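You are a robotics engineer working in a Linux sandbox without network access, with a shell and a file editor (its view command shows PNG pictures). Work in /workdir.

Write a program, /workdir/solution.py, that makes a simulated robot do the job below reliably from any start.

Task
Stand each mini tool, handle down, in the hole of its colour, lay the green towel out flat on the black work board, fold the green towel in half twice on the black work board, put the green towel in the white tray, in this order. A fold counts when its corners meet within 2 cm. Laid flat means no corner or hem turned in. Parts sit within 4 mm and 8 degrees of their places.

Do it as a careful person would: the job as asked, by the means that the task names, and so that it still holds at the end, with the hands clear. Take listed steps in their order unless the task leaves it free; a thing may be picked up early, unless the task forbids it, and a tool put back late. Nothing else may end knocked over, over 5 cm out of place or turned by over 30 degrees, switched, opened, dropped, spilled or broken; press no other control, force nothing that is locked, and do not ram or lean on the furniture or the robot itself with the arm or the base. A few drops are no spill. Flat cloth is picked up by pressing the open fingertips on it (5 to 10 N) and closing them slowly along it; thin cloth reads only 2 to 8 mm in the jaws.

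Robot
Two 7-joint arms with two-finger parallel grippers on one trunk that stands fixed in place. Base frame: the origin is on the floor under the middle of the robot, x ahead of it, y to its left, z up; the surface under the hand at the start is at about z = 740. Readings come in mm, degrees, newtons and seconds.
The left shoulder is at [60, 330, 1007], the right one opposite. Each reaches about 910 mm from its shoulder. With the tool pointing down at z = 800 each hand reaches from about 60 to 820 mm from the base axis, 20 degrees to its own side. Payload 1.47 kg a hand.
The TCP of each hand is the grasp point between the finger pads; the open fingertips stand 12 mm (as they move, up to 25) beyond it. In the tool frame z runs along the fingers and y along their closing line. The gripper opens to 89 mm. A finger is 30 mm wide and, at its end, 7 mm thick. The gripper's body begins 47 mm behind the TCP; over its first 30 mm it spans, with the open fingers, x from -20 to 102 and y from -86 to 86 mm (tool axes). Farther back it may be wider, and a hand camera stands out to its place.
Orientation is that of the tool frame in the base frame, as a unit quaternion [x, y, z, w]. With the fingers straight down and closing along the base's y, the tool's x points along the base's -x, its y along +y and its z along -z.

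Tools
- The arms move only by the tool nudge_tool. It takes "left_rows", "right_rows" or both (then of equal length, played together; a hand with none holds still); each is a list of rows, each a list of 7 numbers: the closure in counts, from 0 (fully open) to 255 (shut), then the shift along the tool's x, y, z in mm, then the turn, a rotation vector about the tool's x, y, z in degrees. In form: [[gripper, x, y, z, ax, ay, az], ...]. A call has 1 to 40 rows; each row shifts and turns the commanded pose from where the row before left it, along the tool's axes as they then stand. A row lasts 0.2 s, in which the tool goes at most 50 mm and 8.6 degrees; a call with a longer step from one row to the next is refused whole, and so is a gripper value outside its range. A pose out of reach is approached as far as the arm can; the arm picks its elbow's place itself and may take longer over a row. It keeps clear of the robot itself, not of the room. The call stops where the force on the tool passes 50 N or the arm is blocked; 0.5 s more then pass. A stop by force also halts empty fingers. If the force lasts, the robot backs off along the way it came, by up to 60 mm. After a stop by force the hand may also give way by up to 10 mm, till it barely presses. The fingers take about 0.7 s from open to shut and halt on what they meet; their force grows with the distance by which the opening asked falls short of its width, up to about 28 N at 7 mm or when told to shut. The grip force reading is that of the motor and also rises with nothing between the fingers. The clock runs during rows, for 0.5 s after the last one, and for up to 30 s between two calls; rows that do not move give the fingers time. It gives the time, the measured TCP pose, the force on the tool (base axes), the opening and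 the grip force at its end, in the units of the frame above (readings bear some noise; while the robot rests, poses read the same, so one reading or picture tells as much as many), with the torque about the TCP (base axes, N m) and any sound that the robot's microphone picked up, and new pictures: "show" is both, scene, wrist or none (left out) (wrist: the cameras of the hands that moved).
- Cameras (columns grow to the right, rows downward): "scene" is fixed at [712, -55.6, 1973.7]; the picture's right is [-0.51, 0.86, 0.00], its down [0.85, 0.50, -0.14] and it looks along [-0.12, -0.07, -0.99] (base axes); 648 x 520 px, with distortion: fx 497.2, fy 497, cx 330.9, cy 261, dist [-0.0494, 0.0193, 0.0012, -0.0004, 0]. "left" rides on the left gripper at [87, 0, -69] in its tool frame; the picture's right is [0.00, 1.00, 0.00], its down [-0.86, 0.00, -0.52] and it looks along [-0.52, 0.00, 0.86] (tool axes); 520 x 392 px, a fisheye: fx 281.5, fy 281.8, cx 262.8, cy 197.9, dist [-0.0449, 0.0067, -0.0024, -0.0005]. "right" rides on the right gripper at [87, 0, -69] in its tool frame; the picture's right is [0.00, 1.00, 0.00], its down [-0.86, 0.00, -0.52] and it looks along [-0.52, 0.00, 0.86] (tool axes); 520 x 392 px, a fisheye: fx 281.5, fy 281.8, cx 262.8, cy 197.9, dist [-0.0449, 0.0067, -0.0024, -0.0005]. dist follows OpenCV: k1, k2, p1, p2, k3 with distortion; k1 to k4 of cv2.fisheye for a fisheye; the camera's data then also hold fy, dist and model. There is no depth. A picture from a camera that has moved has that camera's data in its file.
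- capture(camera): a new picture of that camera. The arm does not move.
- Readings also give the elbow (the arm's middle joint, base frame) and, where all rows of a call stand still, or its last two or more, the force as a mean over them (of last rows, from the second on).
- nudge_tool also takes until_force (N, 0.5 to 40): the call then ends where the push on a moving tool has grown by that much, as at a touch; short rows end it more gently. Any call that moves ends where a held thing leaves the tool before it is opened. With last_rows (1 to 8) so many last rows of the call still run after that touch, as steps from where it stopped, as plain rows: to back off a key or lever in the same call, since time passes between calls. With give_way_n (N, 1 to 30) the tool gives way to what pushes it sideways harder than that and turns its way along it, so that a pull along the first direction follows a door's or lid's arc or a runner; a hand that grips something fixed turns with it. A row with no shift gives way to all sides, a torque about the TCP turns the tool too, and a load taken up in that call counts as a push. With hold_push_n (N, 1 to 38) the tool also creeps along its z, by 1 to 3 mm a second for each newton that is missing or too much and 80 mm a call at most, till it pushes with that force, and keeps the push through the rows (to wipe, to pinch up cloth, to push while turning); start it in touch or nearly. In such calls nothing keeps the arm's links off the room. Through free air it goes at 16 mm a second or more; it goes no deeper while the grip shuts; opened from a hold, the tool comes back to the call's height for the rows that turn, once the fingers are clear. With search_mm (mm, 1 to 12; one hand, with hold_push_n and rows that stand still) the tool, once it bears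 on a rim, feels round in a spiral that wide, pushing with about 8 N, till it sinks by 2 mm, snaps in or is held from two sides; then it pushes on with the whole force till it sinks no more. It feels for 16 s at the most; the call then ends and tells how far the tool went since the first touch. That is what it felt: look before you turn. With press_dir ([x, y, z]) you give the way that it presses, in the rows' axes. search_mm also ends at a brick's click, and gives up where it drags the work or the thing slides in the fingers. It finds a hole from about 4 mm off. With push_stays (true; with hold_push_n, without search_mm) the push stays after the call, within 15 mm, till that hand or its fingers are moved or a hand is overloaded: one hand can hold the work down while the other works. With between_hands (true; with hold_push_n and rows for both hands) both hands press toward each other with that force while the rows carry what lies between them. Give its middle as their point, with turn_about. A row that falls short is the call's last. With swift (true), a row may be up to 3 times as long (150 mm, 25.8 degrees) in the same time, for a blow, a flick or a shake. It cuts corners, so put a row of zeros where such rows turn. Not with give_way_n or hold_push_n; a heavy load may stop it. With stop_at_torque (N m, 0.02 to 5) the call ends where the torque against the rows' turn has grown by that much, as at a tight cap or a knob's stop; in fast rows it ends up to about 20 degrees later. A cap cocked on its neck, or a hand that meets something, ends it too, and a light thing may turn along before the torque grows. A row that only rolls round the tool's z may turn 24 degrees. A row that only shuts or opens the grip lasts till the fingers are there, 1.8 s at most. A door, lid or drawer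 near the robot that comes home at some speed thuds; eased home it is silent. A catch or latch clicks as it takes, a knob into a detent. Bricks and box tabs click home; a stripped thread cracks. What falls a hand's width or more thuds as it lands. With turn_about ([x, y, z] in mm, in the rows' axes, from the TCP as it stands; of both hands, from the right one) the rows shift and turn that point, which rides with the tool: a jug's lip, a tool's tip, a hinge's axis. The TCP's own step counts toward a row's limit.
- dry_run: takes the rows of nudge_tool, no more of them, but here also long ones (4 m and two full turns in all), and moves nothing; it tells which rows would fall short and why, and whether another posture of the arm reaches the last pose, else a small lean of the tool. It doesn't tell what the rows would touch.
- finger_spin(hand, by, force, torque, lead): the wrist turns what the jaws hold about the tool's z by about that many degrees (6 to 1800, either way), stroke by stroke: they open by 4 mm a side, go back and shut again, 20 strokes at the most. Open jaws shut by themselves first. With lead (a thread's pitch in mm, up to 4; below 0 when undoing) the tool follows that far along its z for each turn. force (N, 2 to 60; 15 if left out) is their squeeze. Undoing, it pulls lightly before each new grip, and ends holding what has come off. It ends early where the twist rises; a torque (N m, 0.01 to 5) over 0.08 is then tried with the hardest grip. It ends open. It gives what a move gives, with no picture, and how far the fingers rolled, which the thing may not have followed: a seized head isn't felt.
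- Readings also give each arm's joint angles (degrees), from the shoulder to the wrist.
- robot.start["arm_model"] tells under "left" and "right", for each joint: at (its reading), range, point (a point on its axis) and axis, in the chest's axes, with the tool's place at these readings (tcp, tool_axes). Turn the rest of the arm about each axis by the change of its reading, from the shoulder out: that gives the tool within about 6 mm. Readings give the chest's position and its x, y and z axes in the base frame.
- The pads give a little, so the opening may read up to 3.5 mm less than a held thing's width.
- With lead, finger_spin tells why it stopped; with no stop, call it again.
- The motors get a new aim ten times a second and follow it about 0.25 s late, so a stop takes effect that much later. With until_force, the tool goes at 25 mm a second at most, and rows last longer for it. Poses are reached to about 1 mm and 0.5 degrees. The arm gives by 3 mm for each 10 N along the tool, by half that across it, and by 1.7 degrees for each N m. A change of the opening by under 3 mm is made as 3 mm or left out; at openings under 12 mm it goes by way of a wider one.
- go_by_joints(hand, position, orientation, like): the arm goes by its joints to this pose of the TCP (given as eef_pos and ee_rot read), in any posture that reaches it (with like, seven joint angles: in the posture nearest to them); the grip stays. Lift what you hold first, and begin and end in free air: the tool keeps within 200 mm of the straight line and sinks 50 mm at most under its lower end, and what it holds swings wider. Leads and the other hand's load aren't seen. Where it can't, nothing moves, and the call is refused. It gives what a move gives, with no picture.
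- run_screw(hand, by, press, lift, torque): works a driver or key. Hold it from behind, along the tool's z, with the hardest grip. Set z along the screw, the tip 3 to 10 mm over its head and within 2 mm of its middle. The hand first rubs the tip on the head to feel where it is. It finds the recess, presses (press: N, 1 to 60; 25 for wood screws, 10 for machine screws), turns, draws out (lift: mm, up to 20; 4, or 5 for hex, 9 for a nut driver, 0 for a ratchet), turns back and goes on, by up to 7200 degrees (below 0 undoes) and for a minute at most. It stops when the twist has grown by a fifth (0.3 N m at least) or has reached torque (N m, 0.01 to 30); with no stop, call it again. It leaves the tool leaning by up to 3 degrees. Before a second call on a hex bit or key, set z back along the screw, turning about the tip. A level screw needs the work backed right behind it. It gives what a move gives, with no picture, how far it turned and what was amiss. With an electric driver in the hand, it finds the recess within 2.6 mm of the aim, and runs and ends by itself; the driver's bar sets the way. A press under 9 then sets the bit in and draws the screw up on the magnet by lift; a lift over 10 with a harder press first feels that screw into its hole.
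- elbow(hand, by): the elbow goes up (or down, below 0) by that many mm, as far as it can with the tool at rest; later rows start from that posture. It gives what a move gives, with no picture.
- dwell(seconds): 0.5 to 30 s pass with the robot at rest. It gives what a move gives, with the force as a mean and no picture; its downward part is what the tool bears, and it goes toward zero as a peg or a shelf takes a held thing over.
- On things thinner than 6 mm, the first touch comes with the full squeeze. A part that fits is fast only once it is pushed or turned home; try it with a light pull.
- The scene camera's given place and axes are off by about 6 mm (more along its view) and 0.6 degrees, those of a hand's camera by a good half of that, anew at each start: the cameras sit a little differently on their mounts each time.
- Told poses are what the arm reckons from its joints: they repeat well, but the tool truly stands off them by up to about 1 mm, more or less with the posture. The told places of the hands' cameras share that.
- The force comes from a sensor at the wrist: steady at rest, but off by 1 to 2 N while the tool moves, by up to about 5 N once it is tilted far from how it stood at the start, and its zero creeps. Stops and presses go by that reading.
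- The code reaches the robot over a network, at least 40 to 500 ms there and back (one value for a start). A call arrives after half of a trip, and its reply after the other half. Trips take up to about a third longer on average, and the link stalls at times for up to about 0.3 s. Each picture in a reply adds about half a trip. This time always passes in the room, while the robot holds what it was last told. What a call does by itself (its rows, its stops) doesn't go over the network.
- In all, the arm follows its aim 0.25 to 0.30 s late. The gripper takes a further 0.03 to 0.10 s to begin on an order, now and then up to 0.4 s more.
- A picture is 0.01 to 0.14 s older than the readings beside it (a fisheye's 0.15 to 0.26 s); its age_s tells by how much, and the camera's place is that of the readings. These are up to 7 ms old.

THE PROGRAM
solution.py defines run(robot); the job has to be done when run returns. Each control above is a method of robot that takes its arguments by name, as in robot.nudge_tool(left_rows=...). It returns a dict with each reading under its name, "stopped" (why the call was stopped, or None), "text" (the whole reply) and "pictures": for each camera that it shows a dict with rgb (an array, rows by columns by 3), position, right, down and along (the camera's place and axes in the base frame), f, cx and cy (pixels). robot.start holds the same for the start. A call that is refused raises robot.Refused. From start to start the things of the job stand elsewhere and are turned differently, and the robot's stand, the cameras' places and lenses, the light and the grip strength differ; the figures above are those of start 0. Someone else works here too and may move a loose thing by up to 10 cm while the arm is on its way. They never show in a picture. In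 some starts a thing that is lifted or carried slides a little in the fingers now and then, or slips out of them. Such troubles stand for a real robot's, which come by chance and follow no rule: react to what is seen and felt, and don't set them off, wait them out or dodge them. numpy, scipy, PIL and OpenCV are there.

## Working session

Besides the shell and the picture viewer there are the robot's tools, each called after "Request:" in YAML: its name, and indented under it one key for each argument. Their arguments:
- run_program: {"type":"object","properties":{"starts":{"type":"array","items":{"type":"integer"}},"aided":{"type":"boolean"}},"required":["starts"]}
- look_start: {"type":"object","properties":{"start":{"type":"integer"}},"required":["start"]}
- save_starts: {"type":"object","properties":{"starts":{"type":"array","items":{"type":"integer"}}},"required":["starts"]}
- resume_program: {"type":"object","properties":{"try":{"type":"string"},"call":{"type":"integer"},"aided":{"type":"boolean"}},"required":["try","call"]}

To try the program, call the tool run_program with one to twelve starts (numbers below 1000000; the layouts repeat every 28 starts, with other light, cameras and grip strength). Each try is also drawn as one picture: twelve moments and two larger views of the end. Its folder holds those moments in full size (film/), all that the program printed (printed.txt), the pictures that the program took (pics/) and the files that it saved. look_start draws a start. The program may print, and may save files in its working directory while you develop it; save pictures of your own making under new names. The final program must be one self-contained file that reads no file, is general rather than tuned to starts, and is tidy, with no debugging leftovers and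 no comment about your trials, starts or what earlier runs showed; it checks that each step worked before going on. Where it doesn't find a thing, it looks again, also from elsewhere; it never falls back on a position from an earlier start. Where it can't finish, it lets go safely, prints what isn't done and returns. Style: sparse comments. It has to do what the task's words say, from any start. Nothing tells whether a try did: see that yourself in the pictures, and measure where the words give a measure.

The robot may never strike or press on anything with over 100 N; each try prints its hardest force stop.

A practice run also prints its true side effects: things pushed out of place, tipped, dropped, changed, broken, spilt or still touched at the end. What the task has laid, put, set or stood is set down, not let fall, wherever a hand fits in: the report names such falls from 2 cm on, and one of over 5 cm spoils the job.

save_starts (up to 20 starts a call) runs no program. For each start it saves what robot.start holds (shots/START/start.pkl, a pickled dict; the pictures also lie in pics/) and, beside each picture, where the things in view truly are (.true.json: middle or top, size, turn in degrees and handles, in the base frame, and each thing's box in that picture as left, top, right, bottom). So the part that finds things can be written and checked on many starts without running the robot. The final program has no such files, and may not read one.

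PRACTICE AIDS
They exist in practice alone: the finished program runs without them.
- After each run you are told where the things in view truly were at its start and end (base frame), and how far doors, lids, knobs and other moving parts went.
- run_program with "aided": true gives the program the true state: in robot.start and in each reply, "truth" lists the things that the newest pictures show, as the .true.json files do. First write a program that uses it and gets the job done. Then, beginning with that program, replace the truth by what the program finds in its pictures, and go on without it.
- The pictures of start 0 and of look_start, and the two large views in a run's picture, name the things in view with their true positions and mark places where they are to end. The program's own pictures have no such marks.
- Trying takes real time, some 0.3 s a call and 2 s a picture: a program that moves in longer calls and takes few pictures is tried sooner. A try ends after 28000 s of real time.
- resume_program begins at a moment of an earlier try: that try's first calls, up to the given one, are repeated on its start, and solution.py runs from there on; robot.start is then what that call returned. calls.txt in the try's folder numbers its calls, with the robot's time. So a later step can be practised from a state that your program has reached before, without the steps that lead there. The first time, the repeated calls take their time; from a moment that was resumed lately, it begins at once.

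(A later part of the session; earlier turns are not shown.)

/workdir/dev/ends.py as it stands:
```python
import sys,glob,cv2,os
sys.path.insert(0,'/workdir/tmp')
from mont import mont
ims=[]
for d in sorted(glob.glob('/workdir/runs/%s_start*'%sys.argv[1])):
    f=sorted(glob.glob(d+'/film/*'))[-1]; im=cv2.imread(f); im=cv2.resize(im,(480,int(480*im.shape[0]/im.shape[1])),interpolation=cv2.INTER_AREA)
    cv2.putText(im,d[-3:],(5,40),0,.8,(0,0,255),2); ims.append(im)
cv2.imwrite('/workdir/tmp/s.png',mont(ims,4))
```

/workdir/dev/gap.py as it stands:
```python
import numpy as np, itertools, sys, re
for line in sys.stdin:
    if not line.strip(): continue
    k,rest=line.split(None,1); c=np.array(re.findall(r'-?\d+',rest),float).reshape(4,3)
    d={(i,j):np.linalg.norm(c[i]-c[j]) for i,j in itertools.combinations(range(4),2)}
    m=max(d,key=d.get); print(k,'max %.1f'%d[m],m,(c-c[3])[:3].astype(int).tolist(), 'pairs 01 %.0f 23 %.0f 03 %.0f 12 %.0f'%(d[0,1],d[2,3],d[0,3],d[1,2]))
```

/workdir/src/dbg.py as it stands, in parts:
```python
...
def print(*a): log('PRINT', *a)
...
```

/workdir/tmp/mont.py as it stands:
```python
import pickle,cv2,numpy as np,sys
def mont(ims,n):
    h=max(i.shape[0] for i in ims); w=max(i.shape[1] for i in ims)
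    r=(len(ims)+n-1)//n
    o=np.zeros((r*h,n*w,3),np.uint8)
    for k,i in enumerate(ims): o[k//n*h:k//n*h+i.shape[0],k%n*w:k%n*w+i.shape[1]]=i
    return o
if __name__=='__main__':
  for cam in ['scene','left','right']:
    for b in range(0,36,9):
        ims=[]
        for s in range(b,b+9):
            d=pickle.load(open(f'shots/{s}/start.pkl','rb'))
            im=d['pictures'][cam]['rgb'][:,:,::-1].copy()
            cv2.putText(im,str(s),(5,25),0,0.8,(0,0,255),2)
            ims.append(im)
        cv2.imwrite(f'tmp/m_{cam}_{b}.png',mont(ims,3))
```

```bash
cd /workdir; cmp solution.py final_v6.py && echo same; python3 dev/gap.py <<'E'
502 507,-496,754 512,-497,757 518,-506,759 518,-496,754
503 515,-342,755 521,-340,757 522,-351,759 520,-345,754
504 512,-390,755 517,-390,757 520,-403,759 524,-393,754
505 508,-394,755 515,-393,758 518,-405,759 518,-397,754
506 508,-393,755 515,-392,759 517,-403,760 517,-397,754
507 520,-439,754 521,-440,757 523,-453,759 532,-442,754
509 509,-290,754 515,-285,757 519,-303,759 524,-290,754
516 509,-490,754 514,-489,757 518,-501,759 521,-492,754
517 516,-389,755 517,-389,757 520,-400,759 522,-392,754
518 510,-504,754 514,-502,757 518,-515,759 522,-504,754
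520 519,-490,754 522,-489,756 527,-501,759 535,-493,754
521 513,-391,755 520,-388,758 522,-402,759 522,-394,754
E
cat runs/069_*/printed.txt | sort | uniq -c; python3 dev/ends.py 069
```

```text
same
502 max 15.7 (0, 2) [[-11, 0, 0], [-6, -1, 3], [0, -10, 5]] pairs 01 6 23 11 03 11 12 11
503 max 12.1 (0, 2) [[-5, 3, 1], [1, 5, 3], [2, -6, 5]] pairs 01 7 23 8 03 6 12 11
504 max 15.8 (0, 2) [[-12, 3, 1], [-7, 3, 3], [-4, -10, 5]] pairs 01 5 23 12 03 12 12 13
505 max 15.4 (0, 2) [[-10, 3, 1], [-3, 4, 4], [0, -8, 5]] pairs 01 8 23 9 03 10 12 12
506 max 14.4 (0, 2) [[-9, 4, 1], [-2, 5, 5], [0, -6, 6]] pairs 01 8 23 8 03 10 12 11
507 max 15.2 (0, 2) [[-12, 3, 0], [-11, 2, 3], [-9, -11, 5]] pairs 01 3 23 15 03 12 12 13
509 max 18.5 (1, 2) [[-15, 0, 0], [-9, 5, 3], [-5, -13, 5]] pairs 01 8 23 15 03 15 12 19
516 max 15.1 (0, 2) [[-12, 2, 0], [-7, 3, 3], [-3, -9, 5]] pairs 01 6 23 11 03 12 12 13
517 max 12.4 (0, 2) [[-6, 3, 1], [-5, 3, 3], [-2, -8, 5]] pairs 01 2 23 10 03 7 12 12
518 max 14.5 (0, 2) [[-12, 0, 0], [-8, 2, 3], [-4, -11, 5]] pairs 01 5 23 13 03 12 12 14
520 max 16.3 (0, 3) [[-16, 3, 0], [-13, 4, 2], [-8, -8, 5]] pairs 01 4 23 12 03 16 12 13
521 max 14.8 (0, 2) [[-9, 3, 1], [-2, 6, 4], [0, -8, 5]] pairs 01 8 23 9 03 10 12 14
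     12 Done: find the tool block
     12 Done: fold the towel twice
     12 Done: lay the towel out on the board
     12 Done: put the towel in the tray
     12 Done: stand the tools in their holes
      1 No way by the joints; going straight.
```

View /workdir/tmp/s.png

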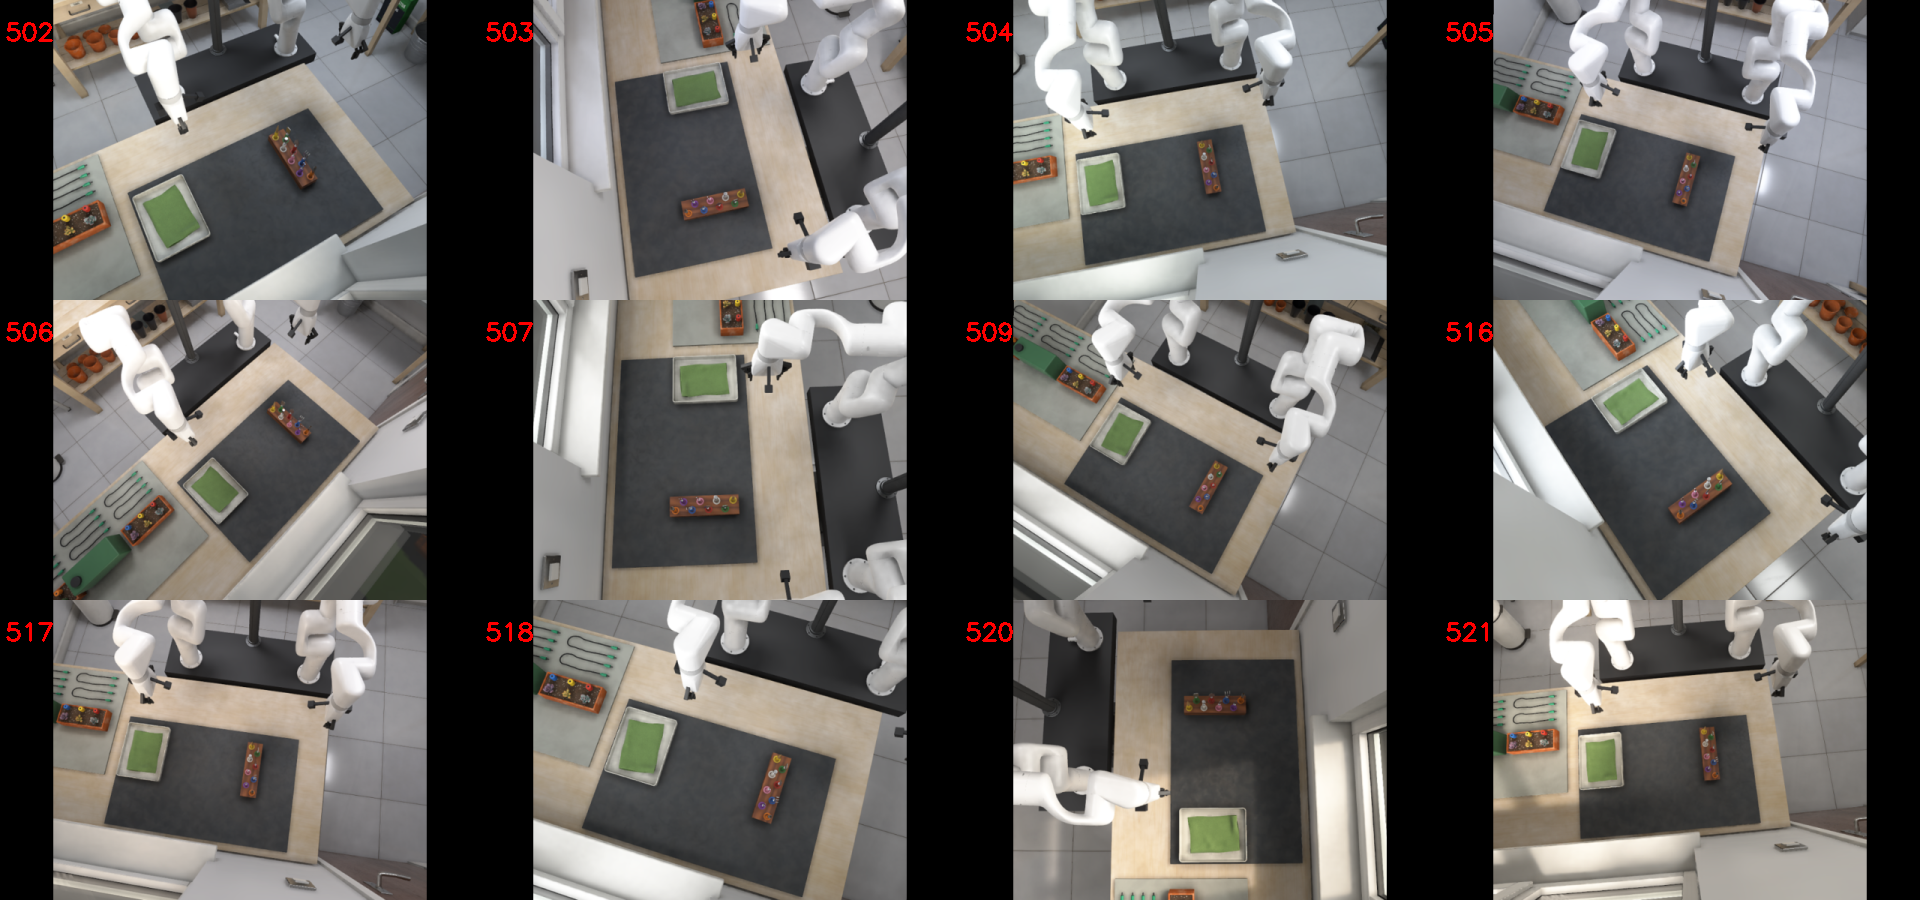

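```bash
cd /workdir && cmp solution.py final_v6.py && echo identical && python3 -c "import ast;ast.parse(open('solution.py').read());print('parses')" && wc -l solution.py && grep -nE "open\(|np\.load|pickle|imread|imwrite|truth|\.save\(" solution.py; echo ---; grep -nE "^\s*(import|from) " solution.py; echo ---; grep -n "#" solution.py | head -80; ls -d */ | tail -30
```

```text
identical
parses
1493 solution.py
---
1:import copy
2:import itertools
3:import math
5:import cv2
6:import numpy as np
7:from scipy.optimize import least_squares
8:from scipy.spatial.transform import Rotation
---
16:ELBOW_BEND = 44  # a straighter elbow can tip over to its other side
494:GRIP_AT = 62  # from the handle's end
496:SLANT = 45  # of the fingers that fetch a far tool
966:PINCH_INSET = 11  # the fingers cover the hem, else the fold's end flops over
968:PIN_INSET = 31  # deeper or shallower, the layers slip on each other
969:# Fingertip paths, as (distance back from the goal, height).
973:# The fingertip path into the tray, in lengths of the hanging towel.
__pycache__/
dev/
pics/
runs/
shots/
src/
start0/
tmp/
```

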